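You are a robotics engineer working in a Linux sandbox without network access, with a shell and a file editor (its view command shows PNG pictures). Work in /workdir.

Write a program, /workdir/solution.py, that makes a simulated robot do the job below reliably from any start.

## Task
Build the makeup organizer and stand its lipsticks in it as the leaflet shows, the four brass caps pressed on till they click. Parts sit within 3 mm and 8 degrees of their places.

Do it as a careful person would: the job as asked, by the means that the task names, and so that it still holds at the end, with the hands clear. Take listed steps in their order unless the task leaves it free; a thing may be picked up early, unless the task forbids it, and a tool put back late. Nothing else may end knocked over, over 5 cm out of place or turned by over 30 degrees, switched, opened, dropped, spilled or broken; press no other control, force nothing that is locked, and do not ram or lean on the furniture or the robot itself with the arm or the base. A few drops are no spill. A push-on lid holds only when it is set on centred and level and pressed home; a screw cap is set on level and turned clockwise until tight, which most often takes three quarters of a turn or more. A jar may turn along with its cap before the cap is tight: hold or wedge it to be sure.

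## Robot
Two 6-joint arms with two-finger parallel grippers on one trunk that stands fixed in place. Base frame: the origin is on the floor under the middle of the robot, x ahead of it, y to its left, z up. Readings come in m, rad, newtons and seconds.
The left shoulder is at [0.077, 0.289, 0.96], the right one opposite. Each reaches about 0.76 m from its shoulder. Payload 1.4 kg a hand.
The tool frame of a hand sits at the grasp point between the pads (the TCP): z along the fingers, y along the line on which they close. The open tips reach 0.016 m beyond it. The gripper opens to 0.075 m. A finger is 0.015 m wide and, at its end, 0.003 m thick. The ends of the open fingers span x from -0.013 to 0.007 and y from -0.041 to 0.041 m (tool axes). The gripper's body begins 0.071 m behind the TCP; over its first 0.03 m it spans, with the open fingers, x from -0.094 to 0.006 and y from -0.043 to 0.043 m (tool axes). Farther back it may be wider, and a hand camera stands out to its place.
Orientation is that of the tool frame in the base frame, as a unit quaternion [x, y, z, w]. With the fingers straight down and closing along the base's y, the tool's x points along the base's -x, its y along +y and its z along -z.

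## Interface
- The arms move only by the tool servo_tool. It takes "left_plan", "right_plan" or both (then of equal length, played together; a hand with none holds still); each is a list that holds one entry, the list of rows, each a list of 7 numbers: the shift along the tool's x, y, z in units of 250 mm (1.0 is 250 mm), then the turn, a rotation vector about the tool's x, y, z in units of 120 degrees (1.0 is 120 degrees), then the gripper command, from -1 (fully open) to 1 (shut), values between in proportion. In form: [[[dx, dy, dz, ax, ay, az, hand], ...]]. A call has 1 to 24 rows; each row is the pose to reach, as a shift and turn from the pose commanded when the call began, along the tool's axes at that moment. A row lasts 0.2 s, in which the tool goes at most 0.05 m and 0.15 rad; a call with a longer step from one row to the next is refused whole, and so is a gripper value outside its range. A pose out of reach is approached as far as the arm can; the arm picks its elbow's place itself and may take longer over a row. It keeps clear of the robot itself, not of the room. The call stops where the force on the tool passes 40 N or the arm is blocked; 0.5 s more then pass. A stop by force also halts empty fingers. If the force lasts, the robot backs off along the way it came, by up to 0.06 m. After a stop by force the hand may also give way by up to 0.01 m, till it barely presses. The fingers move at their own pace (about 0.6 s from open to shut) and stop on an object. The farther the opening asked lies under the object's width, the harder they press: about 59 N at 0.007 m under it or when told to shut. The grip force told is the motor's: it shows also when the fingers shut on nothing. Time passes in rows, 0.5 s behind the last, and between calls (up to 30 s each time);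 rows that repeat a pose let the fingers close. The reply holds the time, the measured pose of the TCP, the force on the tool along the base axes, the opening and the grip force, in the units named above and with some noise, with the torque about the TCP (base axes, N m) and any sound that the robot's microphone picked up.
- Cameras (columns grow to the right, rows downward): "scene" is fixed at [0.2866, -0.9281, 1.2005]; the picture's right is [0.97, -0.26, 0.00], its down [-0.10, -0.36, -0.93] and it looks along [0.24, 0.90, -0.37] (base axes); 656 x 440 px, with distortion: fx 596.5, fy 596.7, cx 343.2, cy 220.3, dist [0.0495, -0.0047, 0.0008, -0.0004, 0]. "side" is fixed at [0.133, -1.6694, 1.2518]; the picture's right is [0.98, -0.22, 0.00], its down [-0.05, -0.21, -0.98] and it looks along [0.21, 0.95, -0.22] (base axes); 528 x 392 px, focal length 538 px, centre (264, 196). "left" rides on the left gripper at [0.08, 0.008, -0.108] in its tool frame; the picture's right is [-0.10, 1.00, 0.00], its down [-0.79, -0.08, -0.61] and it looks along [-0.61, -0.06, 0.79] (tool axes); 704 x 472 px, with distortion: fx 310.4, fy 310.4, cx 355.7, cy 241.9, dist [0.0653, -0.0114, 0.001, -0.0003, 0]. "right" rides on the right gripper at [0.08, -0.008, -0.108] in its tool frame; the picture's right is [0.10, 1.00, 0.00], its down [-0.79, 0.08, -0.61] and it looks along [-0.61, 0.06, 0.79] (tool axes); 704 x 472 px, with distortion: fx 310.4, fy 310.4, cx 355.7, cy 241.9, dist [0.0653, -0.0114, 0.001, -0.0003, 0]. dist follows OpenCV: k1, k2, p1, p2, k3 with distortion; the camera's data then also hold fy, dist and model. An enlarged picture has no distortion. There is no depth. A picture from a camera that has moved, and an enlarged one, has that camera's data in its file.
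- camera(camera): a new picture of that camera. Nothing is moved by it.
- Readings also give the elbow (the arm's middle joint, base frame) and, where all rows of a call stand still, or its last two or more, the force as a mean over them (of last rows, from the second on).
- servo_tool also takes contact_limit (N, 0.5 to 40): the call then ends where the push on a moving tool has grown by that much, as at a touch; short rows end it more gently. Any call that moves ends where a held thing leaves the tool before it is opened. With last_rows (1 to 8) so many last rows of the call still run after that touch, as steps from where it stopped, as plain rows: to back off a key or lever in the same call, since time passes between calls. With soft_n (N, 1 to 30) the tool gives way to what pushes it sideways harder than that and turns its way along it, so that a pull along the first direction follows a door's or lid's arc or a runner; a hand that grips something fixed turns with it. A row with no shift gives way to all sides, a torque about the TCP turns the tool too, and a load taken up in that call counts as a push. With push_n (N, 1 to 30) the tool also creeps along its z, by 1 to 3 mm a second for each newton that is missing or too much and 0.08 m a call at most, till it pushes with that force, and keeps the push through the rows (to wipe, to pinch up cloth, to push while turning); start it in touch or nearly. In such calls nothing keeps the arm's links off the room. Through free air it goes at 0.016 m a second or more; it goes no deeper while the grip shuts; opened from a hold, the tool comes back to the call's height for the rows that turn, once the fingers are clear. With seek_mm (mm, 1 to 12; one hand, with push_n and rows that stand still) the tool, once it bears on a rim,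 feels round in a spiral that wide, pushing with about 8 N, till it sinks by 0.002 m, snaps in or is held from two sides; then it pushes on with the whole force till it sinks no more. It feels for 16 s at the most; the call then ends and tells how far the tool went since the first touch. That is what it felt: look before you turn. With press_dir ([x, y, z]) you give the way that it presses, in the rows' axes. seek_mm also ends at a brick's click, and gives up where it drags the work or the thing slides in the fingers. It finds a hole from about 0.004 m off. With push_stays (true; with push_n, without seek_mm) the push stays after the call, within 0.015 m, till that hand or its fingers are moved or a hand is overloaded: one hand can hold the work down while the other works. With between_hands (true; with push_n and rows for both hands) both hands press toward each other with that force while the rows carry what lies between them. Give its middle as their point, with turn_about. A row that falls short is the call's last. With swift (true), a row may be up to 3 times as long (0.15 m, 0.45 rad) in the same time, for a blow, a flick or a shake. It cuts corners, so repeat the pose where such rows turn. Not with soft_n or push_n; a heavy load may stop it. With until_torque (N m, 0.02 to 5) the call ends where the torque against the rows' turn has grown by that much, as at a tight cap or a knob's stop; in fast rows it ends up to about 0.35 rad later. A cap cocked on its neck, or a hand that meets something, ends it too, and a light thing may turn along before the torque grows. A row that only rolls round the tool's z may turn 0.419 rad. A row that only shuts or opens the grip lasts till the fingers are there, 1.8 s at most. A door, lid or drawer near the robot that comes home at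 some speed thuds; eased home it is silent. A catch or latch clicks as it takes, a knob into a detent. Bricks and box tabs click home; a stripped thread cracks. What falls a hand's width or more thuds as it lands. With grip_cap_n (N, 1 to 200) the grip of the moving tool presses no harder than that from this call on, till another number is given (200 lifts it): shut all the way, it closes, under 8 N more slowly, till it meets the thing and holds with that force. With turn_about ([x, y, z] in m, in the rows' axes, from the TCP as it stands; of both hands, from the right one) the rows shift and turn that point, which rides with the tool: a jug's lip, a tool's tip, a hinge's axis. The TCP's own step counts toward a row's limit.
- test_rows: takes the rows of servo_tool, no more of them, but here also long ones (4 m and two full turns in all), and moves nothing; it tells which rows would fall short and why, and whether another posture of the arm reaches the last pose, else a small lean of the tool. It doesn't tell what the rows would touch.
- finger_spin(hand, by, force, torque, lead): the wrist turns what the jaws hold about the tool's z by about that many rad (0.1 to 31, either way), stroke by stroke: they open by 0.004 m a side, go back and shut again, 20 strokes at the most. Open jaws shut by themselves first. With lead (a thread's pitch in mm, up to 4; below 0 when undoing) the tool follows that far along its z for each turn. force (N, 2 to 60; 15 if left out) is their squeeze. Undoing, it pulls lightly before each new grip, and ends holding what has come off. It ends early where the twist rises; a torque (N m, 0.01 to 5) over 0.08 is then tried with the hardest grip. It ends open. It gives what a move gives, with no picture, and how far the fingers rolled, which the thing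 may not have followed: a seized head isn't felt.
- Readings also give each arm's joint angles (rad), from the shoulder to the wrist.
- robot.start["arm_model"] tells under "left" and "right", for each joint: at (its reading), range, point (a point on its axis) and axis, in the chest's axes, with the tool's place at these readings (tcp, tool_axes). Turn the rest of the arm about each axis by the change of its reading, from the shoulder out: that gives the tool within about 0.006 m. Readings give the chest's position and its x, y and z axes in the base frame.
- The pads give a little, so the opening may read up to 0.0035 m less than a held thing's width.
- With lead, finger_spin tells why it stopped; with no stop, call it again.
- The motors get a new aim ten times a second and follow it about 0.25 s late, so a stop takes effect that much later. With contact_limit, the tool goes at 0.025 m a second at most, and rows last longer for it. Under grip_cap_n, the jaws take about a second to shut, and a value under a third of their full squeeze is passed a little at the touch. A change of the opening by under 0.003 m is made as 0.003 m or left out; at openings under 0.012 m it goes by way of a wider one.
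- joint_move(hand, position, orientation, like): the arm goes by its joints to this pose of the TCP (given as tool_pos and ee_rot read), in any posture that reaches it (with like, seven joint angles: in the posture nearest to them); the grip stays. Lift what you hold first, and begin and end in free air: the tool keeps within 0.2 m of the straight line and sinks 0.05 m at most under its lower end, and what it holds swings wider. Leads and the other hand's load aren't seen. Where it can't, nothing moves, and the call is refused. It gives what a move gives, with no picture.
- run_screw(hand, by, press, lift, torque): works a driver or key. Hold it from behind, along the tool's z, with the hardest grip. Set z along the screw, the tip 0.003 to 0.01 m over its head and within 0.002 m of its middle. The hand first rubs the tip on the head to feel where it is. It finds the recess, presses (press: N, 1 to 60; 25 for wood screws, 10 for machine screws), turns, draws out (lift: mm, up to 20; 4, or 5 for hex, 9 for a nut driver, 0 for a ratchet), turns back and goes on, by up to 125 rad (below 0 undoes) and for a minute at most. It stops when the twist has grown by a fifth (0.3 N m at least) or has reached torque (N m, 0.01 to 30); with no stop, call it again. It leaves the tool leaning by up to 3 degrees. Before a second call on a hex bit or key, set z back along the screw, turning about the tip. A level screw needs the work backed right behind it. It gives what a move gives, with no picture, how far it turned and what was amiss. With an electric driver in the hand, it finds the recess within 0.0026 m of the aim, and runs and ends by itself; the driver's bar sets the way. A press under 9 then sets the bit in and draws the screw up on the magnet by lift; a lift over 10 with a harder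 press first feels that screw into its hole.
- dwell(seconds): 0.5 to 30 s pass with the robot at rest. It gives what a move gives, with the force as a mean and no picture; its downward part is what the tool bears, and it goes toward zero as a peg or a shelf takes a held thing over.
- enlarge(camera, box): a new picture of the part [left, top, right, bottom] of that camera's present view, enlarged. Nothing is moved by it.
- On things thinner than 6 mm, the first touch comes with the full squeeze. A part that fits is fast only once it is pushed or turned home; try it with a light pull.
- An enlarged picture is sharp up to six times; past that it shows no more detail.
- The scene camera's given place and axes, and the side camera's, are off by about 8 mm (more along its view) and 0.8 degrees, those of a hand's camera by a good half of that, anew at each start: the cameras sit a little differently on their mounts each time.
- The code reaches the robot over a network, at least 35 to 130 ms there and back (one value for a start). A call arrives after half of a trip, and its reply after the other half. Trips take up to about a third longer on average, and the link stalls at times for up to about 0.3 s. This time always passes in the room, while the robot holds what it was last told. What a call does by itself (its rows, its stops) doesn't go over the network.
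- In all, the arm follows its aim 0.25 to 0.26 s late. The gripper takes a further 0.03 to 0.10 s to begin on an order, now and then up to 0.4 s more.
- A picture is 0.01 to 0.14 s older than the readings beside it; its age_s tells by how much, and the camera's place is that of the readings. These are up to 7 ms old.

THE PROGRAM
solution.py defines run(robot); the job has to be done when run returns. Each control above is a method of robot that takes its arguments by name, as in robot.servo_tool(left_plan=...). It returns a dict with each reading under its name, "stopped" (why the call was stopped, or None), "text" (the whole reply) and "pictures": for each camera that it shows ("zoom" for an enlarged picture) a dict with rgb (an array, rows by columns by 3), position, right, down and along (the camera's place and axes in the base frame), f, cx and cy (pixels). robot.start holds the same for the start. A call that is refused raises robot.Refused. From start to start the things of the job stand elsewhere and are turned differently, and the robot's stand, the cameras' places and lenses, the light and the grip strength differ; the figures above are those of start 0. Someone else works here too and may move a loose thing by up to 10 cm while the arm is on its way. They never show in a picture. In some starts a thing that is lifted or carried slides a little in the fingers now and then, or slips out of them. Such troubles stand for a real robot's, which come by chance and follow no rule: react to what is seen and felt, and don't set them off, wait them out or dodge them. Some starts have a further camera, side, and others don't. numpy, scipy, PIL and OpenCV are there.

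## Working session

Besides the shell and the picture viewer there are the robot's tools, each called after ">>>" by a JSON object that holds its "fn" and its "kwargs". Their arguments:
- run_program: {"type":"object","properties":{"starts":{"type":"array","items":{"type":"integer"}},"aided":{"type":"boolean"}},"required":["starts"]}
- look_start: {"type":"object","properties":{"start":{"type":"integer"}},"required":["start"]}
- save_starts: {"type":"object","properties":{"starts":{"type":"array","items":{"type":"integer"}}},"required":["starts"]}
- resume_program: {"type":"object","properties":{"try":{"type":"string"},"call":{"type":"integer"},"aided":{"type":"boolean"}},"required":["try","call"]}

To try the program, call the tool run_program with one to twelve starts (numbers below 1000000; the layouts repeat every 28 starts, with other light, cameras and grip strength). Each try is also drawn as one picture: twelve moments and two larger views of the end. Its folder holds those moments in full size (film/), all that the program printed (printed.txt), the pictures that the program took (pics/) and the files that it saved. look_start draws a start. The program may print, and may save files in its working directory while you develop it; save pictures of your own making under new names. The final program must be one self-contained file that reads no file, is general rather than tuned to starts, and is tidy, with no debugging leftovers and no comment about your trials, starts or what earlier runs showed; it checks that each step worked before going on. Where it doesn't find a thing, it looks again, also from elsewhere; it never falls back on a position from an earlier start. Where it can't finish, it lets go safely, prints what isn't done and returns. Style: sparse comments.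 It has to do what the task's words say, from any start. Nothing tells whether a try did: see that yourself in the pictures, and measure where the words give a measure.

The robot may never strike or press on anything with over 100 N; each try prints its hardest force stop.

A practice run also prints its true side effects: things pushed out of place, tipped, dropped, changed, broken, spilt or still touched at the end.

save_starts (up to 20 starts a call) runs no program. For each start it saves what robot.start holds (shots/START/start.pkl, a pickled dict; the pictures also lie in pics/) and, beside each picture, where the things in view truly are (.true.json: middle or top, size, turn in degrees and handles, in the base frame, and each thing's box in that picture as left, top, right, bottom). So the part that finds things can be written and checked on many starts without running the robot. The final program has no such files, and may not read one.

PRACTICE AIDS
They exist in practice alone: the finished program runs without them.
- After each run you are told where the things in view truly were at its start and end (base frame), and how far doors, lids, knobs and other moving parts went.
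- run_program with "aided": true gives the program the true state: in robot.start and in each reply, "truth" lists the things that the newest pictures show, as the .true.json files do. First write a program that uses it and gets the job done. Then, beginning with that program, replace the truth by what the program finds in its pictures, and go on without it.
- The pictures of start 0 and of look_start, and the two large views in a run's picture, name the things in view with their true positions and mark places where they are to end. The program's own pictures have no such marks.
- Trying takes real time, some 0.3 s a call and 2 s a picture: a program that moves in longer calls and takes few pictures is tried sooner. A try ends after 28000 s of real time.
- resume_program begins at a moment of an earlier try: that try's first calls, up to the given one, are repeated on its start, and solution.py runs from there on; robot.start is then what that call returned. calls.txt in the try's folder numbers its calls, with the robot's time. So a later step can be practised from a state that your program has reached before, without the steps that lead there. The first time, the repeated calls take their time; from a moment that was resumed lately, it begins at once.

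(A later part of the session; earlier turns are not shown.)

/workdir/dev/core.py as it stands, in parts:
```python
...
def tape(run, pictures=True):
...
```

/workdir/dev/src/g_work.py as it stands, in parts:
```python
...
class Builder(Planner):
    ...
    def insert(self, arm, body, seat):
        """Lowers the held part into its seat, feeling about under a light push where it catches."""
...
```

```bash
cd /workdir; cat dev/src/e_scene.py; cat dev/hook.py dev/build.sh; cat /tmp/e.py
```

```text
# ---------------------------------------------------------------- the table and what is on it

ON_TABLE = np.array([1, 1, 0, 0, 0, 1])
IN_SLOT = (.4, 1, .2, .3, 1, .4)
LEANING = turn(EX * -30 * DEG)
HALF_TURNS = {BASE: spin(np.pi), DECK: spin(np.pi), DRAWER: mm(0, 15.2, 0) @ spin(np.pi)}
KNOB = np.array([[0, -58, 23], [4, -58, 23], [-4, -58, 23], [0, -58, 27]]) * MM
CELL = 5 * MM
GRID = np.stack(np.meshgrid(np.arange(.1, 1.05, CELL), np.arange(-1, 1, CELL), TABLE), -1)[:, :, 0]


def cells(P):
    return np.rint((P[..., :2] - GRID[0, 0, :2]) / CELL).clip(0, np.array(GRID.shape[1::-1]) - 1).astype(np.int32)


class Scene:
    def __init__(self, robot):
        self.robot, self.belief, self.arms, self.bodies = robot, Belief(), [], []
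        self.arms = [Arm(self, name) for name in ('left', 'right')]
        self.fixed = [Camera(self.belief, None, picture_pose(picture), [10, 10, 18, .9, .9, .9], name, picture)
                      for name, picture in robot.start['pictures'].items() if name in ('scene', 'side')]
        self.base, self.deck = self.add('base', BASE), self.add('deck', DECK)
        self.drawers = [self.add('drawer', DRAWER) for _ in range(2)]
        self.leaflet = self.add('leaflet', LEAFLET)
        self.racks = [self.add('wall rack', WALL_RACK), self.add('mirror rack', MIRROR_RACK)]
        self.walls = [self.add('wall', WALL, self.racks[0], x) for x in (0, 45, 90)]
        self.shorts = [self.add('short divider', SHORT, self.racks[0], x) for x in (130, 170)]
        self.long, self.mirror = self.add('long divider', LONG, self.racks[1], 0), self.add('mirror', MIRROR, self.racks[1], 40)
        self.cup = self.add('cup', CUP)
        self.lipsticks = [self.add(shape.colour + ' lipstick', shape) for shape in LIPSTICKS]
        self.caps = [self.add('cap', CAP) for _ in range(4)]
        self.bare, self.glimpses = np.zeros(GRID.shape[:2], np.uint8), []

    def add(self, name, shape, rack=None, x=0):
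        body = Body(self.belief, name, shape)
        if rack:
            across = spin(-90 * DEG * (shape.high[0] > shape.high[1]))
            body.put(rack, mm(x, 0, 5) @ across, IN_SLOT, inv(across) @ mm(0, 0, 5))
            body.play = (1, 3, .3, .5, 5, 1), inv(across)
        self.bodies.append(body)
        return body

    def family(self, body):
        return [body] + [b for child in self.bodies if child.parent is body for b in self.family(child)]

    def call(self, name, **arguments):
        reply = getattr(self.robot, name)(**arguments)
        if 'left_tool_pos' in reply:
            for arm in self.arms:
                arm.read(reply)
        return reply

    def shoot(self, camera, points=None):
        """A picture; enlarged about the points, if any."""
        if points is None:
            picture = self.call('camera', camera=camera.name)['pictures'][camera.name]
        else:
            plain = camera.plain
            u, size = plain.project(apply(inv(camera.pose()), points)), np.array([plain.w, plain.h])
            half = size / 2 * np.clip(((np.ptp(u, axis=0) + 30) / size).max(), .3 if camera.parent else .18, 1)
            middle = ((u.max(0) + u.min(0)) / 2).clip(half, size - half)
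            box = np.r_[middle - half, middle + half].round().astype(int).tolist()
            picture = self.call('enlarge', camera=camera.name, box=box)['pictures']['zoom']
        for arm in self.arms:
            if arm.camera is camera:
                arm.note(arm.ideal_ik(picture_pose(picture) @ inv(arm.mount))[0])
        view = View(picture, camera)
        if len(camera.samples) < 4 and points is None:
            grid = np.stack(np.meshgrid(np.linspace(.36, .74, 30), np.linspace(-.5, .6, 60), TABLE), -1).reshape(-1, 3)
            grid = grid[~hidden(camera.pose()[:3, 3], grid, *self.blockers())]
            rgb = view.at(view.image * view.valid[..., None], view.project(apply(inv(camera.pose()), grid)))
            camera.samples.append(rgb[rgb.min(1) > 10])
            rgb = np.vstack(camera.samples)
            if len(rgb) > 30:
                blue = rgb[:, 2] / rgb[:, 0]
                camera.table_colour = np.median(rgb[blue > .93 * np.percentile(blue, 75)], axis=0)
        return view

    def blockers(self):
        others = [(b, b.shape, b.pose(), .7 * MM) for b in self.bodies if b.known] + [(None, PEDESTAL, I4, 5 * MM)]
        for arm in self.arms:
            others += [(arm.fingers, shape, T, MM) for shape, T in hand(arm.tool.pose(), arm.gap)]
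        return others, np.vstack([arm.balls(arm.q) for arm in self.arms])

    def open_pixels(self, view):
        """Mask of the pixels that nothing known accounts for."""
        others, balls = self.blockers()
        eye = view.camera.pose()[:3, 3]
        arms = [(BALL, pose(b)) for b in balls if np.linalg.norm(b - eye) > .2]
        return view.valid > view.cover([(shape, T) for _, shape, T, _ in others] + arms, 4)

    def guesses(self, view, body, free, rest):
        """Poses on the table at which the body and what it carries would fill a patch of their colours."""
        family, back = self.family(body), inv(view.camera.pose())
        places = [rest @ inv(body.pose()) @ b.pose() for b in family]
        inner = [apply(T, b.shape.inner[:12 + 48 // len(family)]) for b, T in zip(family, places)]
        hull = np.vstack([apply(T, b.shape.bulk) for b, T in zip(family, places)])
        hull = hull[ConvexHull(hull).vertices]
        hull, centre, size = hull[thin(len(hull), 24)], np.vstack(inner).mean(0), np.linalg.norm(np.vstack(inner).std(0))
        likes = [view.like(b.shape.colour) * free for b in family]
        fills = [(like - .8 * view.like('table') - .3) * free for like in likes]
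        around = np.max(likes, axis=0) / min(len(family), 2) + (1 - view.like('table')) * free * (.8 if body.shape is CAP else .1)
        turns = rest is not I4 or len(body.shape.boxes) > 0
        count, Z = 6000 // len(family) if turns else 600, np.zeros((0, 3))
        for like, points in zip(likes, inner):
            u = np.argwhere(cv2.blur(like, (3, 3)) > .6)[:, ::-1]
            if len(u):
                yaw = RANDOM.uniform(-np.pi, np.pi, count) * turns
                point = points[RANDOM.integers(len(points), size=count)]
                P = view.ground(u[RANDOM.integers(len(u), size=count)], TABLE + point[:, 2:])
                Z = np.r_[Z, np.c_[(P - np.einsum('nij,nj->ni', spin(yaw)[:, :3, :3], point - centre))[:, :2], yaw]]
        rose = spin(np.arange(16) * 22.5 * DEG)[:, :2, 0]

        def placed(Z):
            return pose(np.c_[Z[:, :2], np.full(len(Z), TABLE)]) @ spin(Z[:, 2]) @ pose(-centre * [1, 1, 0])

        def best(Z, margin, most):
            Z = Z[(Z[:, 0] > .2) & (Z[:, 0] < .9) & (abs(Z[:, 1]) < .85)]
            T, kept = back @ placed(Z), []
            rim = view.project(apply(T, hull))
            rim = np.take_along_axis(rim, (rim @ rose.T).argmax(1)[..., None], 1)
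            rim = np.concatenate([rim + margin * rose, (rim + np.roll(rim, 1, 1)) / 2 + margin * unit(rose + np.roll(rose, 1, 0))], 1)
            values = np.hstack([view.at(fill, view.project(apply(T, points))) for fill, points in zip(fills, inner)])
            score = values.mean(1) / np.maximum((values != 0).mean(1), .6) / .7 - view.at(around, rim).mean(1)
            while len(kept) < most and score.max(initial=0) > .05:
                z = Z[score.argmax()]
                kept.append([*z, score.max()])
                score[(np.linalg.norm(Z[:, :2] - z[:2], axis=1) < size) & (abs(wrap(Z[:, 2] - z[2])) < 40 * DEG)] = -9
            return np.reshape(kept, (-1, 4))

        Z = best(Z, 5, 10)
        for share in (.2, .1, .04):
            noise = RANDOM.normal(size=(120, 1, 3)) * share * [size, size, turns] * (np.arange(120) > 0)[:, None, None]
            Z = best((Z[:, :3] + noise).reshape(-1, 3), 3, 8)
        return [(z[3], T @ rest) for z, T in zip(Z, placed(Z)) if z[3] > max(.3, .7 * Z[0, 3])]

    def find(self, view, body, rests=(I4,)):
        """Looks for a body anywhere on the table."""
        family = self.family(body)
        before, saved, results = (body.parent, body.known), self.belief.save(), []
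        for b in family:
            b.known = False
        free = self.open_pixels(view)
        guesses = [(*guess, rest) for rest in rests for guess in self.guesses(view, body, free, rest)]
        for b in family:
            b.known = True
        for score, T, rest in sorted(guesses, key=lambda g: -g[0])[:4]:
            self.belief.restore(saved)
            body.put(None, T, [100, 100, .2, .1, .1, 60 * bool(len(body.shape.boxes))], inv(rest))
            fit = Fit(view, family, self.blockers)
            found = fit.run(.58, 8) and fit.evidence > min(body.shape.radius * (700 if len(body.shape.boxes) else 400) + 2, 45)
            log('   guess', body.name, round(score, 2), T[:2, 3], round(heading(T) / DEG), found, round(fit.quality, 2), fit.count, round(fit.evidence))
            if found:
                results.append((fit.evidence * score, self.belief.save()))
        self.belief.restore(max(results, key=lambda r: r[0])[1] if results else saved)
        if results:
            body.sense, body.credit = 0, 1
            self.check_sense(view, body)
        else:
            body.parent = before[0]
            for b in family:
                b.known = before[1]
        return bool(results)

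    def check_sense(self, view, body):
        """Weighs a body's pose against the one turned half round, which looks much the same."""
        if body.shape not in HALF_TURNS or body.sense > 60:
            return
        saved, evidence = self.belief.save(), []
        for T in (I4, HALF_TURNS[body.shape]):
            body.shift(T)
            body.blur(ON_TABLE)
            fit = Fit(view, [body], self.blockers)
            fit.run()
            knob = view.project(apply(inv(view.camera.pose()) @ body.pose(), KNOB))
            shows = body.shape is DRAWER and ~body.shape.hides(apply(inv(body.pose()), view.camera.pose()[:3, 3]), KNOB - EY * 4 * MM)
            evidence.append(fit.evidence + 10 * (view.at((view.like('gold') - .4 * view.like('pink') - .4 * view.like('table')) * view.valid, knob) * shows).sum())
            self.belief.restore(saved)
        body.sense += evidence[0] - evidence[1]
        log('   sense', body.name, np.round(evidence), round(body.sense))
        if body.sense < 0:
            body.shift(HALF_TURNS[body.shape])
            body.blur(ON_TABLE)
            body.sense *= -1

    def refit(self, view, body, doubt):
        saved = self.belief.save()
        body.blur(*doubt)
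        if Fit(view, [b for b in self.family(body) if b.known], self.blockers).run(.55):
            return True
        self.belief.restore(saved)
        return False

    def gone(self, view, body):
        """Whether the table shows where the body should be."""
        X = apply(body.pose(), body.shape.inner[:60])
        others, balls = self.blockers()
        X = X[~hidden(view.camera.pose()[:3, 3], X, [o for o in others if o[0] not in self.family(body)], balls)]
        return view.at(view.like('table') * view.valid, view.project(apply(inv(view.camera.pose()), X))).sum() > 14

    def look(self, camera, points=None):
        """Takes a picture and fits what is known to it. Gives the view and the bodies that were confirmed."""
        view = self.shoot(camera, points)
        for arm in self.arms:
            if arm.camera is camera and arm.aligned < 2 and arm.gap > .074:
                arm.aligned += bool(Fit(view, [arm.fingers], lambda: ([], np.zeros((0, 3)))).run(.6))
                log('  fingers', arm.aligned, twist(inv(arm.mount) @ camera.local) / np.repeat([MM, DEG], 3))
        C = np.array([apply(inv(camera.pose()) @ b.pose(), b.shape.centre) for b in self.bodies])
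        shown = [b for b, c, u in zip(self.bodies, C, view.project(C)) if b.known and c[2] > 0 and b is not self.leaflet
                 and (abs(u - [view.w / 2, view.h / 2]) < np.array([view.w, view.h]) / 2 + b.shape.radius / c[2] * view.f).all()]
        saved, fit = self.belief.save(), Fit(view, shown, self.blockers)
        if not shown or not fit.run(0):
            return view, []
        log('  look', camera.name, ' '.join('%s %.2f/%d' % (b.name[:8], q, n) for b, q, n in zip(shown, fit.qualities, fit.amounts) if n))
        seen = [b for b, q, n in zip(shown, fit.qualities, fit.amounts) if q > .5 and n > 6]
        missed = [b for b, q, n in zip(shown, fit.qualities, fit.amounts) if q <= .5 and n > 10]
        if missed:
            self.belief.restore(saved)
            if seen and not Fit(view, seen, self.blockers).run():
                seen = []
        for body in missed:
            if body.known and self.refit(view, body, body.play):
                seen.append(body)
                log('   refit', body.name)
            elif body.parent is None and self.gone(view, body):
                body.credit -= 1
                log('   missed', body.name, body.credit)
                if body.credit <= 0:
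                    for b in self.family(body):
                        b.known = False
        for body in seen:
            body.credit = min(body.credit + 1, 2)
            self.check_sense(view, body)
        return view, seen

    def scan(self, camera):
        """Looks, and searches the picture for whatever is missing."""
        view = self.look(camera)[0]
        for body in self.bodies:
            if not body.known and body.parent is None and body is not self.leaflet:
                self.find(view, body)
        if not self.leaflet.known:
            self.glimpses.append((view, inv(camera.pose()), self.open_pixels(view) * (view.like('paper') - view.like('table') - .15)))
        if camera.parent:
            self.bare |= view.at(view.like('table') * view.valid, view.project(apply(inv(camera.pose()), GRID))) > .6
        return view

    def find_leaflet(self):
        """The pose at which the leaflet covers its print, and no more, in all pictures so far."""
        x, z = (a.ravel() for a in np.meshgrid(np.linspace(-.22, .22, 12), np.linspace(-.02, .3, 9)))
        points, inside = apply(LEANING, np.c_[x, 0 * x, z]), (abs(x) < .2) & (z > 0)
        points[:, 2] = points[:, 2].clip(0)
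        Z = RANDOM.uniform([.55, -.35, -130 * DEG], [.92, .5, -50 * DEG], (3000, 3))
        for size in (.03, .015, .006, 0):
            T = pose(np.c_[Z[:, :2], np.full(len(Z), TABLE + .005)]) @ spin(Z[:, 2])
            score = sum(view.at(chart, view.project(apply(back @ T, points))) @ (2. * inside - 1)
                        for view, back, chart in self.glimpses)
            best = np.argsort(-score)[:12]
            Z = np.vstack([Z[best], (Z[best] + RANDOM.normal(size=(50, 12, 3)) * size * [1, 1, 4]).reshape(-1, 3)])
        log('leaflet', Z[0], score.max())
        # The outline then settles on the edges between the sheet and whatever is not white.
        Z, points = Z[:1], apply(LEANING, np.c_[x, 0 * x, z].clip([-.2, 0, 0], [.2, 0, .3])[~inside])
        outward = apply(LEANING, np.c_[np.sign(x) * (abs(x) > .2), 0 * x, -1. * (z < 0)][~inside])
        for size in (.03, .02, .01, .005, .003):
            Z = np.vstack([Z, (Z + RANDOM.normal(size=(600 // len(Z), len(Z), 3)) * size * [.5, 1, 3]).reshape(-1, 3)])
            T = pose(np.c_[Z[:, :2], np.full(len(Z), TABLE + .005)]) @ spin(Z[:, 2])
            score = sum(np.sign(d) * view.at(view.image[..., 0] * (chart != 0), view.project(apply(back @ T, points - outward * d))).sum(1)
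                        for view, back, chart in self.glimpses for d in (-.012, -.005, .005, .012))
            Z = Z[np.argsort(-score)[:10]]
        self.leaflet.put(None, T[score.argmax()] @ LEANING, 0)
        self.leaflet.known, self.glimpses = True, []
        log('leaflet', Z[0], score.max())

    def table_mask(self):
        count, labels, sizes, _ = cv2.connectedComponentsWithStats(cv2.morphologyEx(self.bare, cv2.MORPH_OPEN, np.ones((5, 5))))
        mask = np.zeros_like(self.bare)
        if count > 1:
            inside = np.argwhere(labels == 1 + sizes[1:, cv2.CC_STAT_AREA].argmax())[:, ::-1]
            cv2.fillConvexPoly(mask, cv2.convexHull(inside.astype(np.int32)), 1)
        return cv2.erode(mask, np.ones((7, 7))) > 0
# ---- development harness (not part of the final program)
import os as _os, pickle as _pickle, time as _time, zlib as _zlib
np.set_printoptions(precision=2, suppress=True, linewidth=220)
class Recorder:
    def __init__(s, robot):
        s.robot, s.start, s.Refused, s.n = robot, robot.start, robot.Refused, 0
        s.file = open('tape.pkl', 'wb'); s.keep('start', {}, robot.start)
    def keep(s, name, kw, r):
        if isinstance(r, dict):
            r = dict(r); r['pictures'] = {c: {**p, 'rgb': cv2.imencode('.png', p['rgb'], [cv2.IMWRITE_PNG_COMPRESSION, 1])[1]} for c, p in r['pictures'].items()}
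        _pickle.dump((name, kw, r), s.file); s.file.flush()
    def __getattr__(s, name):
        def call(**kw):
            try: r = getattr(s.robot, name)(**kw)
            except s.Refused as e: s.keep(name, kw, str(e)); log('REFUSED', name, e); raise
            s.n += 1; s.keep(name, kw, r)
            if 'truth' in r: s.truth = r['truth']
            return r
        return call
_log = []
def log(*a):
    if not _log: _log.append(open('log.txt', 'w'))
    print(*a, file=_log[0], flush=True)
class _Pk(_pickle.Pickler):
    def persistent_id(s, o):
        if isinstance(o, Recorder): return 'robot'
        if isinstance(o, type) and globals().get(o.__name__) is o: return ('g', o.__name__)
        if isinstance(o, Shape): return ('l', LIPSTICKS.index(o)) if o in LIPSTICKS else ('g', [k for k, v in globals().items() if v is o][0])
        if isinstance(o, View): return ('v', o.f, tuple(o.c), o.w, o.h)
def checkpoint(S, tag=''):
    name = f'ck{S.robot.n + 1}.pkl'; _Pk(open(name, 'wb')).dump(S); log('CHECKPOINT', S.robot.n, tag, 'cpu %.0f' % _time.process_time())
def restore(path, robot):
    class U(_pickle.Unpickler):
        def persistent_load(s, p):
            if p == 'robot': return robot
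            if p[0] == 'v':
                v = View.__new__(View); v.f, v.c, v.w, v.h = p[1], np.array(p[2]), p[3], p[4]; return v
            return globals()[p[1]] if p[0] == 'g' else LIPSTICKS[p[1]]
    return U(open(path, 'rb')).load()
_look = Scene.look; _shots = [0]
def _look2(S, camera, points=None):
    view, seen = _look(S, camera, points); _shots[0] += 1
    if isinstance(S.robot, Recorder):
        im = view.image.astype(np.uint8)[..., ::-1].copy(); known = [b for b in S.bodies if b.known]
        f = Fit(view, [b for b in known if b in seen or b.parent is not None or b.shape.radius > .1], S.blockers)
        if f.bodies: f.sample()
        if f.count:
            f.linearise(); o, w = view.match(f.u, f.normal, f.rim, f.colours, 1.2 * max(1, view.f * MM / np.median(f.depth) / 5))
            for u, k in zip(f.u, w): cv2.circle(im, tuple(np.rint(u * 8).astype(int)), 6, (0, 255, 0) if k > .4 else (0, 0, 255), -1, cv2.LINE_AA, 3)
        cv2.imwrite('o%03d.jpg' % S.robot.n, im); log('  picture', S.robot.n)
    return view, seen
Scene.look = _look2
def load(path,robot):
    S=restore('/workdir/runs/'+path,robot); robot.n=int(path.split('ck')[1][:-4])-1
    class R: start=tape0(path.split('/')[0])
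    F=Builder(R)
    for k,v in F.__dict__.items(): S.__dict__.setdefault(k,v)
    for a,b in zip(S.arms,F.arms):
        for k,v in b.__dict__.items(): a.__dict__.setdefault(k,v)
    return S,F
def tape0(run):
    r=_pickle.load(open('/workdir/shots/0/start.pkl','rb')); return r
def reseat(S,F):
    m=dict(zip(F.bodies,S.bodies)); S.seats={m[b]:s for b,s in F.seats.items()}
    for s in S.seats.values(): s.parent=m[s.parent]
cd /workdir; cat dev/src/*.py dev/hook.py ${1:-/tmp/e.py} > solution.py; python -c "
import time; t=time.time(); exec(open('/workdir/solution.py').read()); print('built',time.time()-t)"
def run(robot):
    robot=Recorder(robot); S,F=load('011_start0/ck134.pkl',robot); reseat(S,F)
    S.leaflet.put(None,pose([.79,-.02,.745])@spin(-1.5)@LEANING,0)
    S.lipsticks[2].known=True
    try:
        for b in S.caps:
            S.move(b,S.seats[b]); checkpoint(S,b.name)
    except Trouble as t: print('TROUBLE',t)
```

```bash
cd /workdir; cat dev/src/f_plan.py; cat dev/core.py dev/ed.py; tail -8 runs/013_start0/calls.txt | cut -c1-300; ls runs/013_start0 runs/013_start0/film
```

```text
# ---------------------------------------------------------------- grasps, routes and places to set things down

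PAD = np.array([-1, 0, 8]) * MM
TILTS = (-40, -28, -15, 0, 10, 20, 28, 35, 42, 48, 54, 61, 68)
ROOM = 15 * MM


def distances(moving, things, cap):
    """Least distance, up to cap, of each thing from the moving shapes at each of their poses."""
    centres, radii = np.array([apply(T, A.centre) for A, T in moving]), np.array([[A.radius] for A, _ in moving])
    D = np.full((len(things), centres.shape[1]), cap)
    for row, (_, B, TB) in zip(D, things):
        back = inv(TB)
        for (A, TA), near in zip(moving, B.outside(apply(back, centres)) < radii + cap):
            near = np.flatnonzero(near)
            if len(near):
                T = back @ TA[near]
                for Q, X in ((B, apply(T, A.cloud)), (A, apply(inv(T), B.cloud))):
                    rough = Q.outside(X)
                    i, j = np.nonzero(rough < cap)
                    np.minimum.at(row, near[i], np.maximum(Q.distance(X[i, j]), rough[i, j]))
    return D


class Grips:
    """Tool poses on a part: a row for each way to hold it, a column for each turn under which the part looks the same.

    A pinch gives x, y, the height of the fingertips, the bearing of the tool's tilt, the width and a cost.
    """

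    def __init__(self, shape, turns, squeeze, weight, pinches):
        x, y, z, yaw, width, cost, tilt = np.transpose([(*pinch, tilt) for pinch in pinches for tilt in TILTS])
        z = z + 8 * (abs(np.cos(tilt * DEG)) + abs(np.sin(tilt * DEG)))
        T, width = tool_pose(np.c_[x, y, z] * MM, yaw, tilt) @ pose(-PAD), width * MM
        free = distances(hand(T, width + 8 * MM), [(None, shape, I4)], 3 * MM)[0] > 1.5 * MM
        self.T, self.width = spin(np.arange(turns) * 2 * np.pi / turns) @ T[free, None], width[free]
        self.cost = (cost + ((tilt - 12) / 42) ** 2)[free]
        self.opening, self.release = np.minimum(self.width + 17 * MM, OPEN), np.maximum(self.width + 8 * MM, 12.5 * MM)
        self.squeeze, self.weight, self.rise = squeeze, weight, (shape.high[2] - z[free] * MM).clip(0, .02) + .03


def both_ways(x, y, z, yaw, width, cost):
    return [(x, y, z, yaw + half, width, cost) for half in (0, 180)]


GRIPS = {
    BASE: Grips(BASE, 1, 200, 4., [p for x in (0, -35, 35) for p in both_ways(x, 60.25, 17, 0, 6.5, abs(x) / 50)]),
    WALL: Grips(WALL, 2, 40, .35, [(0, y, 36, 90, 8, abs(y) / 80) for y in (0, -20, 20, -36)]),
    DECK: Grips(DECK, 1, 200, 2.3, both_ways(.55, -14, 12, 90, 6.9, 0) + both_ways(-24, 15.45, 12, 0, 4.1, .2)
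                + both_ways(-24, -43.45, 12, 0, 4.1, .8)),
    CAP: Grips(CAP, 24, 40, .1, [(0, 0, 3, 0, 14, 0)]),
    DRAWER: Grips(DRAWER, 1, 40, .7, [p for s in (1, -1) for p in both_ways(43.6 * s, -26, 28, 90, 2.8, .2)
                                      + both_ways(24 * s, -45.1, 28, 0, 2.8, .2) + both_ways(43.6 * s, 8, 28, 90, 2.8, .3)]
                  + both_ways(0, 60.3, 28, 0, 2.8, .3)),
    LONG: Grips(LONG, 2, 30, .1, [(x, 0, 21, 0, 3, abs(x) / 80) for x in (0, -26, 26)]),
    SHORT: Grips(SHORT, 2, 30, .05, [(0, y, 24, 90, 3, 0) for y in (-15, 15)]),
    CUP: Grips(CUP, 24, 18, .6, [(0, 0, 53, 0, 50, 0)]),
    MIRROR: Grips(MIRROR, 1, 40, 1.2, [p for x in (0, -25, 25, -48, 48) for p in both_ways(x, 0, 88, 0, 5, abs(x) / 60)]),
}
GRIPS.update({shape: Grips(shape, 24, 25, .25, [(0, 0, 60, 0, 20, 0)]) for shape in LIPSTICKS})


class Seat:
    """Where a part is to end. The way in lists its offsets from there (mm); the hand lets go at the last."""

    def __init__(self, parent, T, way, mouth=0, short=0):
        self.parent, self.T, self.way, self.mouth, self.short = parent, T, way, mouth * MM, short * MM

    def pose(self):
        return (self.parent.pose() if self.parent else I4) @ self.T

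    def poses(self):
        return pose(np.array(self.way) * MM @ self.pose()[:3, :3].T) @ self.pose()


def from_above(parent, T, mouth=0, short=0, clear=0):
    return Seat(parent, T, [(0, 0, max(mouth, clear) + 16), (0, 0, short)], mouth, short)


class Planner(Scene):
    def __init__(self, robot):
        super().__init__(robot)
        base, deck = self.base, self.deck
        self.seats = {deck: from_above(base, mm(0, 0, 64), 16), self.long: from_above(deck, mm(-42, -14, 8), 22),
                      self.cup: from_above(deck, mm(58, -12, 8), 9.6), self.mirror: from_above(deck, mm(0, 46, 8), 16)}
        for bodies, seats in (
                (self.walls, [from_above(base, mm(x, 0, 8), 6, clear=24) for x in GROOVES]),
                (self.caps, [from_above(base, mm(x, y, 72), 8) for x, y in RODS]),
                (self.drawers, [Seat(base, mm(x, -4.7, 14), [(0, -142, 14), (0, -130, 2.5), (0, -80, 2.5), (0, -50, 0)])
                                for x in (50, -50)]),
                (self.shorts, [from_above(deck, mm(-42 + x, -14, 8), 34) for x in (14.4, -14.4)]),
                (self.lipsticks, [from_above(deck, mm(-42 + x, -28.4, 8), 34) for x in (-28.9, 0, 28.9)])):
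            self.seats.update(zip(bodies, seats))
        self.reserved = []

    def obstacles(self, arm=None, skip=()):
        things = [(b, b.shape, b.pose()) for b in self.bodies if b.known and b not in skip]
        for other in self.arms if arm else ():
            if other is not arm:
                things += [(other, shape, T) for shape, T in other.solids(other.q, other.gap)]
        return things + [(None, PEDESTAL, I4), ('table', TABLETOP, I4)]

    def movable(self, body):
        """Whether a thing in the way can be set aside."""
        return body in self.caps + self.lipsticks + self.drawers + [self.cup] and body.parent is None

    def effort(self, arm, T, exact=False):
        """Joint angles for the tool poses, and a cost that grows toward the arm's limits."""
        q, room = arm.solve(T, 2 * exact)
        return q, np.where(room > 0, .1 / (abs(room) + .04), np.inf)

    def assess(self, arm, body, seat=None):
        """For each grasp, the cost of taking the body where it is, or of bringing it to the seat, and what is in the way."""
        grips, family = GRIPS[body.shape], self.family(body)
        way = seat.poses() if seat else np.array([mm(0, 0, 30), I4]) @ body.pose()
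        way = np.concatenate([between(a, b, [0, .5]) for a, b in zip(way, way[1:])] + [way[-1:]])
        T = way[:, None, None] @ grips.T
        T = np.concatenate([T, [pose(np.outer(grips.rise, EZ))[:, None] @ T[-1]]])
        q, cost = self.effort(arm, T, True)
        cost, found = cost.max(0), {}
        i, j = np.nonzero(np.isfinite(cost))
        if len(i):
            things = self.obstacles(arm, family)
            things = [t for t in things if t[0] not in self.arms]
            D = distances(arm.solids(q[:, i, j].reshape(-1, 6), np.tile((grips.release if seat else grips.opening)[i], len(T))),
                          things, ROOM).reshape(len(things), len(T), -1).min(1)
            near = self.family(self.base) + ['table'] + ([] if seat or not body.parent else self.family(body.parent))
            hit = D < np.array([[1.2 * MM if t[0] in near else 12 * MM if t[0] is self.leaflet else 5 * MM] for t in things])
            if seat:
                bumped = distances([(body.shape, way)], things, ROOM).min(1) < 6 * MM
                hit |= (bumped & [t[0] not in near for t in things])[:, None]
            price = np.array([[2.5 if self.movable(t[0]) else np.inf] for t in things])
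            cost[i, j] += np.where(hit, price, .5 * (1 - D / ROOM) ** 3).sum(0)
            found = {key: [t[0] for t, h in zip(things, column) if h] for key, column in zip(zip(i, j), hit.T)}
        return cost + grips.cost[:, None] / 2, found

    def free_ground(self, body, patches):
        """Distance of each cell of the table from its edge and the patches, and from that and the movable things too."""
        taken = np.array([~self.table_mask()] * 2, np.uint8)
        outlines = [(self.movable(b), apply(b.pose(), b.shape.hull)) for b in self.bodies if b.known and b not in self.family(body)]
        for soft, P in outlines + [(False, P) for P in patches]:
            for layer in taken[int(soft):]:
                cv2.fillConvexPoly(layer, cv2.convexHull(cells(P)), 1)
        return [(cv2.distanceTransform(1 - layer, cv2.DIST_L2, 5) - 1) * CELL for layer in taken]

    def elbow_room(self, maps, shape, T):
        """The least value of each map under the shape at each pose."""
        ground = np.linspace(shape.low, shape.high, int(shape.radius / .012) + 2)
        u = cells(apply(T, np.array([(x, y, shape.centre[2]) for x in ground[:, 0] for y in ground[:, 1]])))
        return [chart[u[..., 1], u[..., 0]].min(-1) for chart in maps]

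    def parks(self, body, patches):
        """Poses at which the body could be set down, and their costs."""
        grips = GRIPS[body.shape]
        yaws = np.arange(0, 360, 30) * DEG if grips.T.shape[1] < 3 else [0]
        x, y, yaw = np.reshape(np.meshgrid(np.arange(.3, .69, .025), np.arange(-.65, .7, .025), yaws), (3, -1))
        T = pose(np.c_[x, y, np.full(len(x), TABLE)]) @ spin(yaw)
        hard, soft = self.elbow_room(self.free_ground(body, patches), body.shape, T)
        cost = np.where(hard > .012, 2.5 * (soft < .012) + (1 - np.minimum(soft / .07, 1)) ** 2 * 1.5, np.inf)
        cost += np.linalg.norm(T[:, :3, 3] - body.pose()[:3, 3], axis=1) + RANDOM.uniform(0, .1, len(T))
        order = np.argsort(cost)[:np.isfinite(cost).sum()]
        order = order[np.sort(np.unique(np.c_[x // .05, y // .05, yaw][order], axis=0, return_index=True)[1])][:900]
        return T[order], cost[order]

    def plan(self, body, seat, patches=None):
        """The next move of the body toward its seat, by way of the table if need be; with patches, a move off these.

        Gives the arm, the grasp, its turns for taking and for putting, where to put it and the things in the way.
        """
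        grips = GRIPS[body.shape]
        take = [self.assess(arm, body) for arm in self.arms]
        put = [self.assess(arm, body, seat) for arm in self.arms]
        first, last = (np.array([cost.min(1) for cost, _ in table]) for table in (take, put))
        best = (first + last).min() if patches is None else np.inf
        if best > 4.5 and len(body.shape.boxes) != 1 and body.shape not in (LONG, SHORT):
            places, price = self.parks(body, self.reserved + (patches or []))
            lowest = np.min([apply(T, shape.hull)[..., 2].min(-1) for shape, T in hand(grips.T[:, 0], grips.opening)], 0)
            C = np.array([self.effort(arm, places[:, None, None] @ grips.T)[1].min(2) for arm in self.arms]).swapaxes(0, 1)
            C, exact = C + np.where(lowest > 1.2 * MM, grips.cost / 2, np.inf), {}
            onward = np.minimum(last, 30) if patches is not None else last
            for _ in range(12 * bool(len(places))):
                ahead, left = onward, np.full(len(places), np.inf)
                for _ in range(3):
                    left = np.minimum(left, (C + ahead).min((1, 2)) + price + 2)
                    ahead = (C + left[:, None, None]).min(0)
                totals = (C + first).min((1, 2)) + left
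                k = totals.argmin()
                if totals[k] >= best:
                    break
                if k in exact:
                    seat, put = exact[k]
                    best, last = totals[k], C[k]
                    break
                park = from_above(None, places[k], clear=14)
                exact[k] = park, [self.assess(arm, body, park) for arm in self.arms]
                refined = np.array([cost.min(1) for cost, _ in exact[k][1]])
                alike = (abs(places - places[k]).max((1, 2)) < .03) & [m not in exact for m in range(len(places))]
                C[alike], C[k] = np.maximum(C[alike], np.minimum(refined, C[alike] + 1)), refined
            else:
                totals = {k: (C[k] + first).min() + left[k] for k in exact}
                if totals and min(totals.values()) < best:
                    k = min(totals, key=totals.get)
                    (seat, put), best, last = exact[k], totals[k], C[k]
        if not np.isfinite(best):
            raise Trouble(f'no way to move the {body.name}')
        a, row = np.unravel_index((first + last).argmin(), first.shape)
        turns = take[a][0][row].argmin(), put[a][0][row].argmin()
        log('plan', body.name, self.arms[a].name, 'row', row, 'turns', int(turns[0]), int(turns[1]), 'tilt %.0f' % (np.arccos(-grips.T[row, 0, 2, 2]) / DEG), 'cost %.1f %.1f %.1f' % (first[a, row], last[a, row], best), 'seat' if seat.parent else 'park %s %.0f' % (seat.T[:2, 3], heading(seat.T) / DEG), [b.name for b in take[a][1][row, turns[0]] + put[a][1][row, turns[1]]])
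        return self.arms[a], row, turns, seat, take[a][1][row, turns[0]] + put[a][1][row, turns[1]]

    def route(self, arm, goal):
        """Joint angles by which the arm gets to the goal, keeping as clear as the two ends allow."""
        things, gap = self.obstacles(arm, self.family(arm.held) if arm.held else ()), max(arm.gap, arm.opening)
        ends = np.array([arm.q, goal])
        tools = arm.chain(ends)[6]

        def clearance(q):
            return distances(arm.solids(q, gap, arm.held), things, 25 * MM)

        def raised(T, height, lean=0.):
            out = unit((T[:3, 3] - arm.shoulder) * [1, 1, 0])
            T = pose(T[:3, 3] + EZ * height) @ turn(np.cross(out, EZ) * lean) @ pose(R=T[:3, :3])
            return arm.solve(T, 1)[0].clip(LOW + [0, .05, .3, .05, .3, .05], HIGH - [0, .05, .45, .05, .3, .05])

        at_ends, top = clearance(ends), tools[:, 2, 3].max()
        options = [[]] + [[raised(T, top + h - T[2, 3]) for T in tools] for h in (.025, .05, .08, .12, .17)]
        options += [[raised(T, min(h, .05)) for T in tools[:1]] + [raised(T, top + h - T[2, 3], lean) for T in tools]
                    + [raised(T, min(h, .05)) for T in tools[1:]] for h in (.1, .16, .22, .28) for lean in (0, .35)]
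        for _ in range(30):
            options.append([raised(pose(RANDOM.normal(size=3) * size) @ T, h) for T, size, h in
                            zip(tools[[0, 0, 1, 1]], (.015, .06, .06, .015), (.04, .16, .16, .04))])
        best = -np.inf, None
        for via in options:
            via = np.array([arm.q, *via, goal])
            travel = np.r_[0, np.cumsum(np.linalg.norm(np.diff(via, axis=0) * [.5, .4, .4, .25, .25, .12], axis=1))]
            s = np.linspace(0, travel[-1], int(travel[-1] / .014) + 3)
            needed = np.minimum(np.minimum(at_ends[:, :1] + .08 * s, at_ends[:, 1:] + .08 * s[::-1]) - 1.5 * MM, 20 * MM)
            q = np.column_stack([np.interp(s, travel, x) for x in via.T])
            best = max(best, ((clearance(q) - needed).min(), via[1:]), key=lambda option: option[0])
            if best[0] >= 0:
                break
        if best[0] < -6 * MM:
            raise Trouble(f'no free route for the {arm.name} arm')
        return best[1]
# loads the current sources into one namespace for offline work
import glob, pickle, cv2, numpy as np
def load_src(upto='z'):
    ns = {}
    for f in sorted(glob.glob('/workdir/dev/src/*.py')):
        if f.split('/')[-1][0] <= upto: exec(compile(open(f).read(), f, 'exec'), ns)
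    return ns
def tape(run, pictures=True):
    out = []
    with open(f'/workdir/runs/{run}/tape.pkl', 'rb') as f:
        while True:
            try: n, kw, r = pickle.load(f)
            except EOFError: break
            if pictures and isinstance(r, dict):
                for p in r['pictures'].values(): p['rgb'] = cv2.imdecode(p['rgb'], 1)
            out.append((n, kw, r))
    return out
np.set_printoptions(precision=2, suppress=True, linewidth=220)
class Replay:
    class Refused(Exception): pass
    def __init__(s, run):
        s.tape = tape(run); s.start = s.tape[0][2]; s.k = 0
    def __getattr__(s, name):
        def call(**kw):
            s.k += 1; n, _, r = s.tape[s.k]; assert n == name, (n, name); return r
        return call
def overlay(ns, view, bodies, S, scale=1, colour=(0,255,0)):
    im = cv2.resize(view.image.astype(np.uint8)[..., ::-1].copy(), None, fx=scale, fy=scale, interpolation=cv2.INTER_CUBIC)
    bodies = list(bodies)
    if not bodies: return im
    f = ns['Fit'](view, bodies, S.blockers); f.sample()
    if f.count:
        f.linearise(); o, w = view.match(f.u, f.normal, f.rim, f.colours, 1.2)
        for u, k in zip(f.u, w): cv2.circle(im, tuple(np.rint(((u + .5) * scale - .5) * 8).astype(int)), 6, colour if k > .4 else (0,0,255), -1, cv2.LINE_AA, 3)
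    return im
def sheet(name, ims, cols, w=640):
    h = int(w * 472 / 704); ims = [cv2.resize(i, (w, h), interpolation=cv2.INTER_AREA) for i in ims]
    while len(ims) % cols: ims.append(ims[0] * 0)
    cv2.imwrite(name, np.vstack([np.hstack(ims[i:i + cols]) for i in range(0, len(ims), cols)]))
def sub(f,a,b,n=1):
    p=[x for x in __import__('glob').glob('/workdir/dev/src/*.py') if x.split('/')[-1].startswith(f)][0]
    s=open(p).read(); assert a in s,(f,a); open(p,'w').write(s.replace(a,b) if n==0 else s.replace(a,b,n))
def cut(f,a,b,new):
    p=[x for x in __import__('glob').glob('/workdir/dev/src/*.py') if x.split('/')[-1].startswith(f)][0]
    s=open(p).read(); i=s.index(a); j=s.index(b,i+1) if b else len(s); open(p,'w').write(s[:i]+new+s[j:])
153 267.1 s servo_tool
154 268.3 s servo_tool
155 269.5 s servo_tool
156 270.7 s servo_tool
157 272.5 s servo_tool
158 277.5 s servo_tool
159 279.1 s servo_tool
160 281.2 s servo_tool
runs/013_start0:
calls.txt
film
film.png
log.txt
o137.jpg
o139.jpg
o143.jpg
o146.jpg
o151.jpg
o152.jpg
pics
printed.txt
solution.py
tape.pkl

runs/013_start0/film:
00_223s.png
01_223s.png
02_236s.png
03_236s.png
04_249s.png
05_249s.png
06_263s.png
07_263s.png
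08_277s.png
09_277s.png
10_281s.png
11_281s.png
```

```bash
cd /workdir; cat > /tmp/a.py <<'E'
import sys; sys.path.insert(0,'dev')
from core import *
t=tape('013_start0',False)
for n,kw,r in t[-6:]:
    print(n, {k:(np.array(v[0]).shape if 'plan' in k else v) for k,v in kw.items()})
    if 'right_plan' in kw: print((np.array(kw['right_plan'][0])[[0,-1]]*[250,250,250,120,120,120,1]))
    print('\n'.join(l for l in r['text'].split('\n') if 'left' not in l and 'chest' not in l)[:1200]); print([k for k in r])
E
python /tmp/a.py
```

```text
servo_tool {'right_plan': (3, 7)}
[[-0.56 -0.43 -0.29  0.   -0.08  0.04  1.  ]
 [-0.56 -0.43 -0.29  0.   -0.08  0.04  1.  ]]
time_s: 269.5
right_tool_pos: [0.6824, -0.1355, 0.8213]
right_ee_rot: [-0.081, 0.912, 0.033, 0.401]
right_force: [4.4, 1.4, -1.8]
right_mean force: [2.51, 1.04, -1.61]
right_moment: [-0.06, -0.02, -0.01]
right_finger_gap: 0.0132
right_grasp_force: 39.0
right_joint angles: [0.274, 1.087, 0.0, 0.988, 0.243, 1.648, 0.065]
right_elbow: [0.304, -0.2309, 1.083]
right joints allow a turn about the tool's z of: [1.92, -2.094]
['stopped', 'text', 'time_s', 'left_tool_pos', 'left_ee_rot', 'left_force', 'left_mean force', 'left_moment', 'left_finger_gap', 'left_grasp_force', 'left_joint angles', 'left_elbow', 'right_tool_pos', 'right_ee_rot', 'right_force', 'right_mean force', 'right_moment', 'right_finger_gap', 'right_grasp_force', 'right_joint angles', 'right_elbow', "right joints allow a turn about the tool's z of", 'chest position', 'chest axes', 'truth', 'pictures']
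servo_tool {'right_plan': (3, 7)}
[[-0.36 -0.43 -0.17  0.   -0.06  0.03  1.  ]
 [-0.36 -0.43 -0.17  0.   -0.06  0.03  1.  ]]
time_s: 270.7
right_tool_pos: [0.6826, -0.1352, 0.8215]
right_ee_rot: [-0.079, 0.912, 0.035, 0.401]
right_force: [5.6, 2.6, -1.2]
right_mean force: [6.57, 2.73, -1.51]
right_moment: [-0.1, 0.04, -0.05]
right_finger_gap: 0.0132
right_grasp_force: 38.1
right_joint angles: [0.274, 1.087, 0.0, 0.991, 0.236, 1.646, 0.068]
right_elbow: [0.3041, -0.232, 1.0829]
right joints allow a turn about the tool's z of: [1.92, -2.094]
['stopped', 'text', 'time_s', 'left_tool_pos', 'left_ee_rot', 'left_force', 'left_mean force', 'left_moment', 'left_finger_gap', 'left_grasp_force', 'left_joint angles', 'left_elbow', 'right_tool_pos', 'right_ee_rot', 'right_force', 'right_mean force', 'right_moment', 'right_finger_gap', 'right_grasp_force', 'right_joint angles', 'right_elbow', "right joints allow a turn about the tool's z of", 'chest position', 'chest axes', 'truth', 'pictures']
servo_tool {'right_plan': (6, 7)}
[[19.03 -1.03 10.96  0.12  1.79 -0.7   1.  ]
 [20.94 -3.64 13.45  0.92  1.46 -0.83  1.  ]]
time_s: 272.5
right_tool_pos: [0.6836, -0.1366, 0.8188]
right_ee_rot: [-0.078, 0.909, 0.032, 0.408]
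right_force: [-0.8, 0.3, 2.3]
right_mean force: [0.01, 0.76, 2.4]
right_moment: [0.04, 0.09, -0.02]
right_finger_gap: 0.0132
right_grasp_force: 38.5
right_joint angles: [0.272, 1.084, 0.0, 1.014, 0.204, 1.651, 0.065]
right_elbow: [0.3041, -0.232, 1.0829]
right joints allow a turn about the tool's z of: [1.92, -2.094]
['stopped', 'text', 'time_s', 'left_tool_pos', 'left_ee_rot', 'left_force', 'left_mean force', 'left_moment', 'left_finger_gap', 'left_grasp_force', 'left_joint angles', 'left_elbow', 'right_tool_pos', 'right_ee_rot', 'right_force', 'right_mean force', 'right_moment', 'right_finger_gap', 'right_grasp_force', 'right_joint angles', 'right_elbow', "right joints allow a turn about the tool's z of", 'chest position', 'chest axes', 'truth', 'pictures']
servo_tool {'right_plan': (22, 7)}
[[-3.55  1.94 -1.58 -0.86  0.09 -0.04  1.  ]
 [10.63  9.3   0.13 -1.19  2.23 -0.63  1.  ]]
time_s: 277.5
right_tool_pos: [0.6815, -0.1335, 0.8143]
right_ee_rot: [-0.082, 0.911, 0.036, 0.403]
right_force: [-6.2, -2.0, 0.4]
right_mean force: [-7.53, -2.66, 1.34]
right_moment: [0.09, -0.08, -0.04]
right_finger_gap: 0.0132
right_grasp_force: 38.5
right_joint angles: [0.276, 1.091, 0.0, 1.014, 0.204, 1.644, 0.065]
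right_elbow: [0.305, -0.231, 1.0819]
right joints allow a turn about the tool's z of: [1.92, -2.094]
['stopped', 'text', 'time_s', 'left_tool_pos', 'left_ee_rot', 'left_force', 'left_mean force', 'left_moment', 'left_finger_gap', 'left_grasp_force', 'left_joint angles', 'left_elbow', 'right_tool_pos', 'right_ee_rot', 'right_force', 'right_mean force', 'right_moment', 'right_finger_gap', 'right_grasp_force', 'right_joint angles', 'right_elbow', "right joints allow a turn about the tool's z of", 'chest position', 'chest axes', 'truth', 'pictures']
servo_tool {'right_plan': (5, 7)}
[[12.54 -0.47  2.39  0.09  1.98 -0.14  1.  ]
 [37.55 -1.47  6.14  0.27  5.95 -0.42  1.  ]]
time_s: 279.1
right_tool_pos: [0.6802, -0.1338, 0.8134]
right_ee_rot: [-0.082, 0.913, 0.035, 0.399]
right_force: [-5.8, -2.8, 4.2]
right_mean force: [-6.39, -2.45, 4.65]
right_moment: [0.08, -0.12, 0.0]
right_finger_gap: 0.0132
right_grasp_force: 38.2
right_joint angles: [0.276, 1.093, 0.0, 1.009, 0.218, 1.644, 0.065]
right_elbow: [0.3051, -0.2309, 1.081]
right joints allow a turn about the tool's z of: [1.92, -2.094]
['stopped', 'text', 'time_s', 'left_tool_pos', 'left_ee_rot', 'left_force', 'left_mean force', 'left_moment', 'left_finger_gap', 'left_grasp_force', 'left_joint angles', 'left_elbow', 'right_tool_pos', 'right_ee_rot', 'right_force', 'right_mean force', 'right_moment', 'right_finger_gap', 'right_grasp_force', 'right_joint angles', 'right_elbow', "right joints allow a turn about the tool's z of", 'chest position', 'chest axes', 'truth', 'pictures']
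servo_tool {'right_plan': (5, 7)}
[[17.34 -0.61  3.68  0.13  2.8  -0.19  1.  ]
 [51.89 -1.98  9.    0.38  8.4  -0.58  1.  ]]
time_s: 281.2
right_tool_pos: [0.682, -0.1341, 0.8135]
right_ee_rot: [-0.081, 0.913, 0.033, 0.399]
right_force: [6.9, 2.4, 0.2]
right_mean force: [-2.82, -1.41, 10.53]
right_moment: [0.04, -0.07, -0.03]
right_finger_gap: 0.0132
right_grasp_force: 38.2
right_joint angles: [0.276, 1.105, 0.0, 0.986, 0.23, 1.646, 0.065]
right_elbow: [0.306, -0.23, 1.079]
right joints allow a turn about the tool's z of: [1.92, -2.094]
heard: snap
stops so far: 1
stopped in row 5 (right hand): the arm was blocked; the commanded pose is now the measured one
['stopped', 'text', 'time_s', 'left_tool_pos', 'left_ee_rot', 'left_force', 'left_mean force', 'left_moment', 'left_finger_gap', 'left_grasp_force', 'left_joint angles', 'left_elbow', 'right_tool_pos', 'right_ee_rot', 'right_force', 'right_mean force', 'right_moment', 'right_finger_gap', 'right_grasp_force', 'right_joint angles', 'right_elbow', "right joints allow a turn about the tool's z of", 'chest position', 'chest axes', 'heard', 'stops so far', 'stopped in row 5 (right hand)', 'truth', 'pictures']
```

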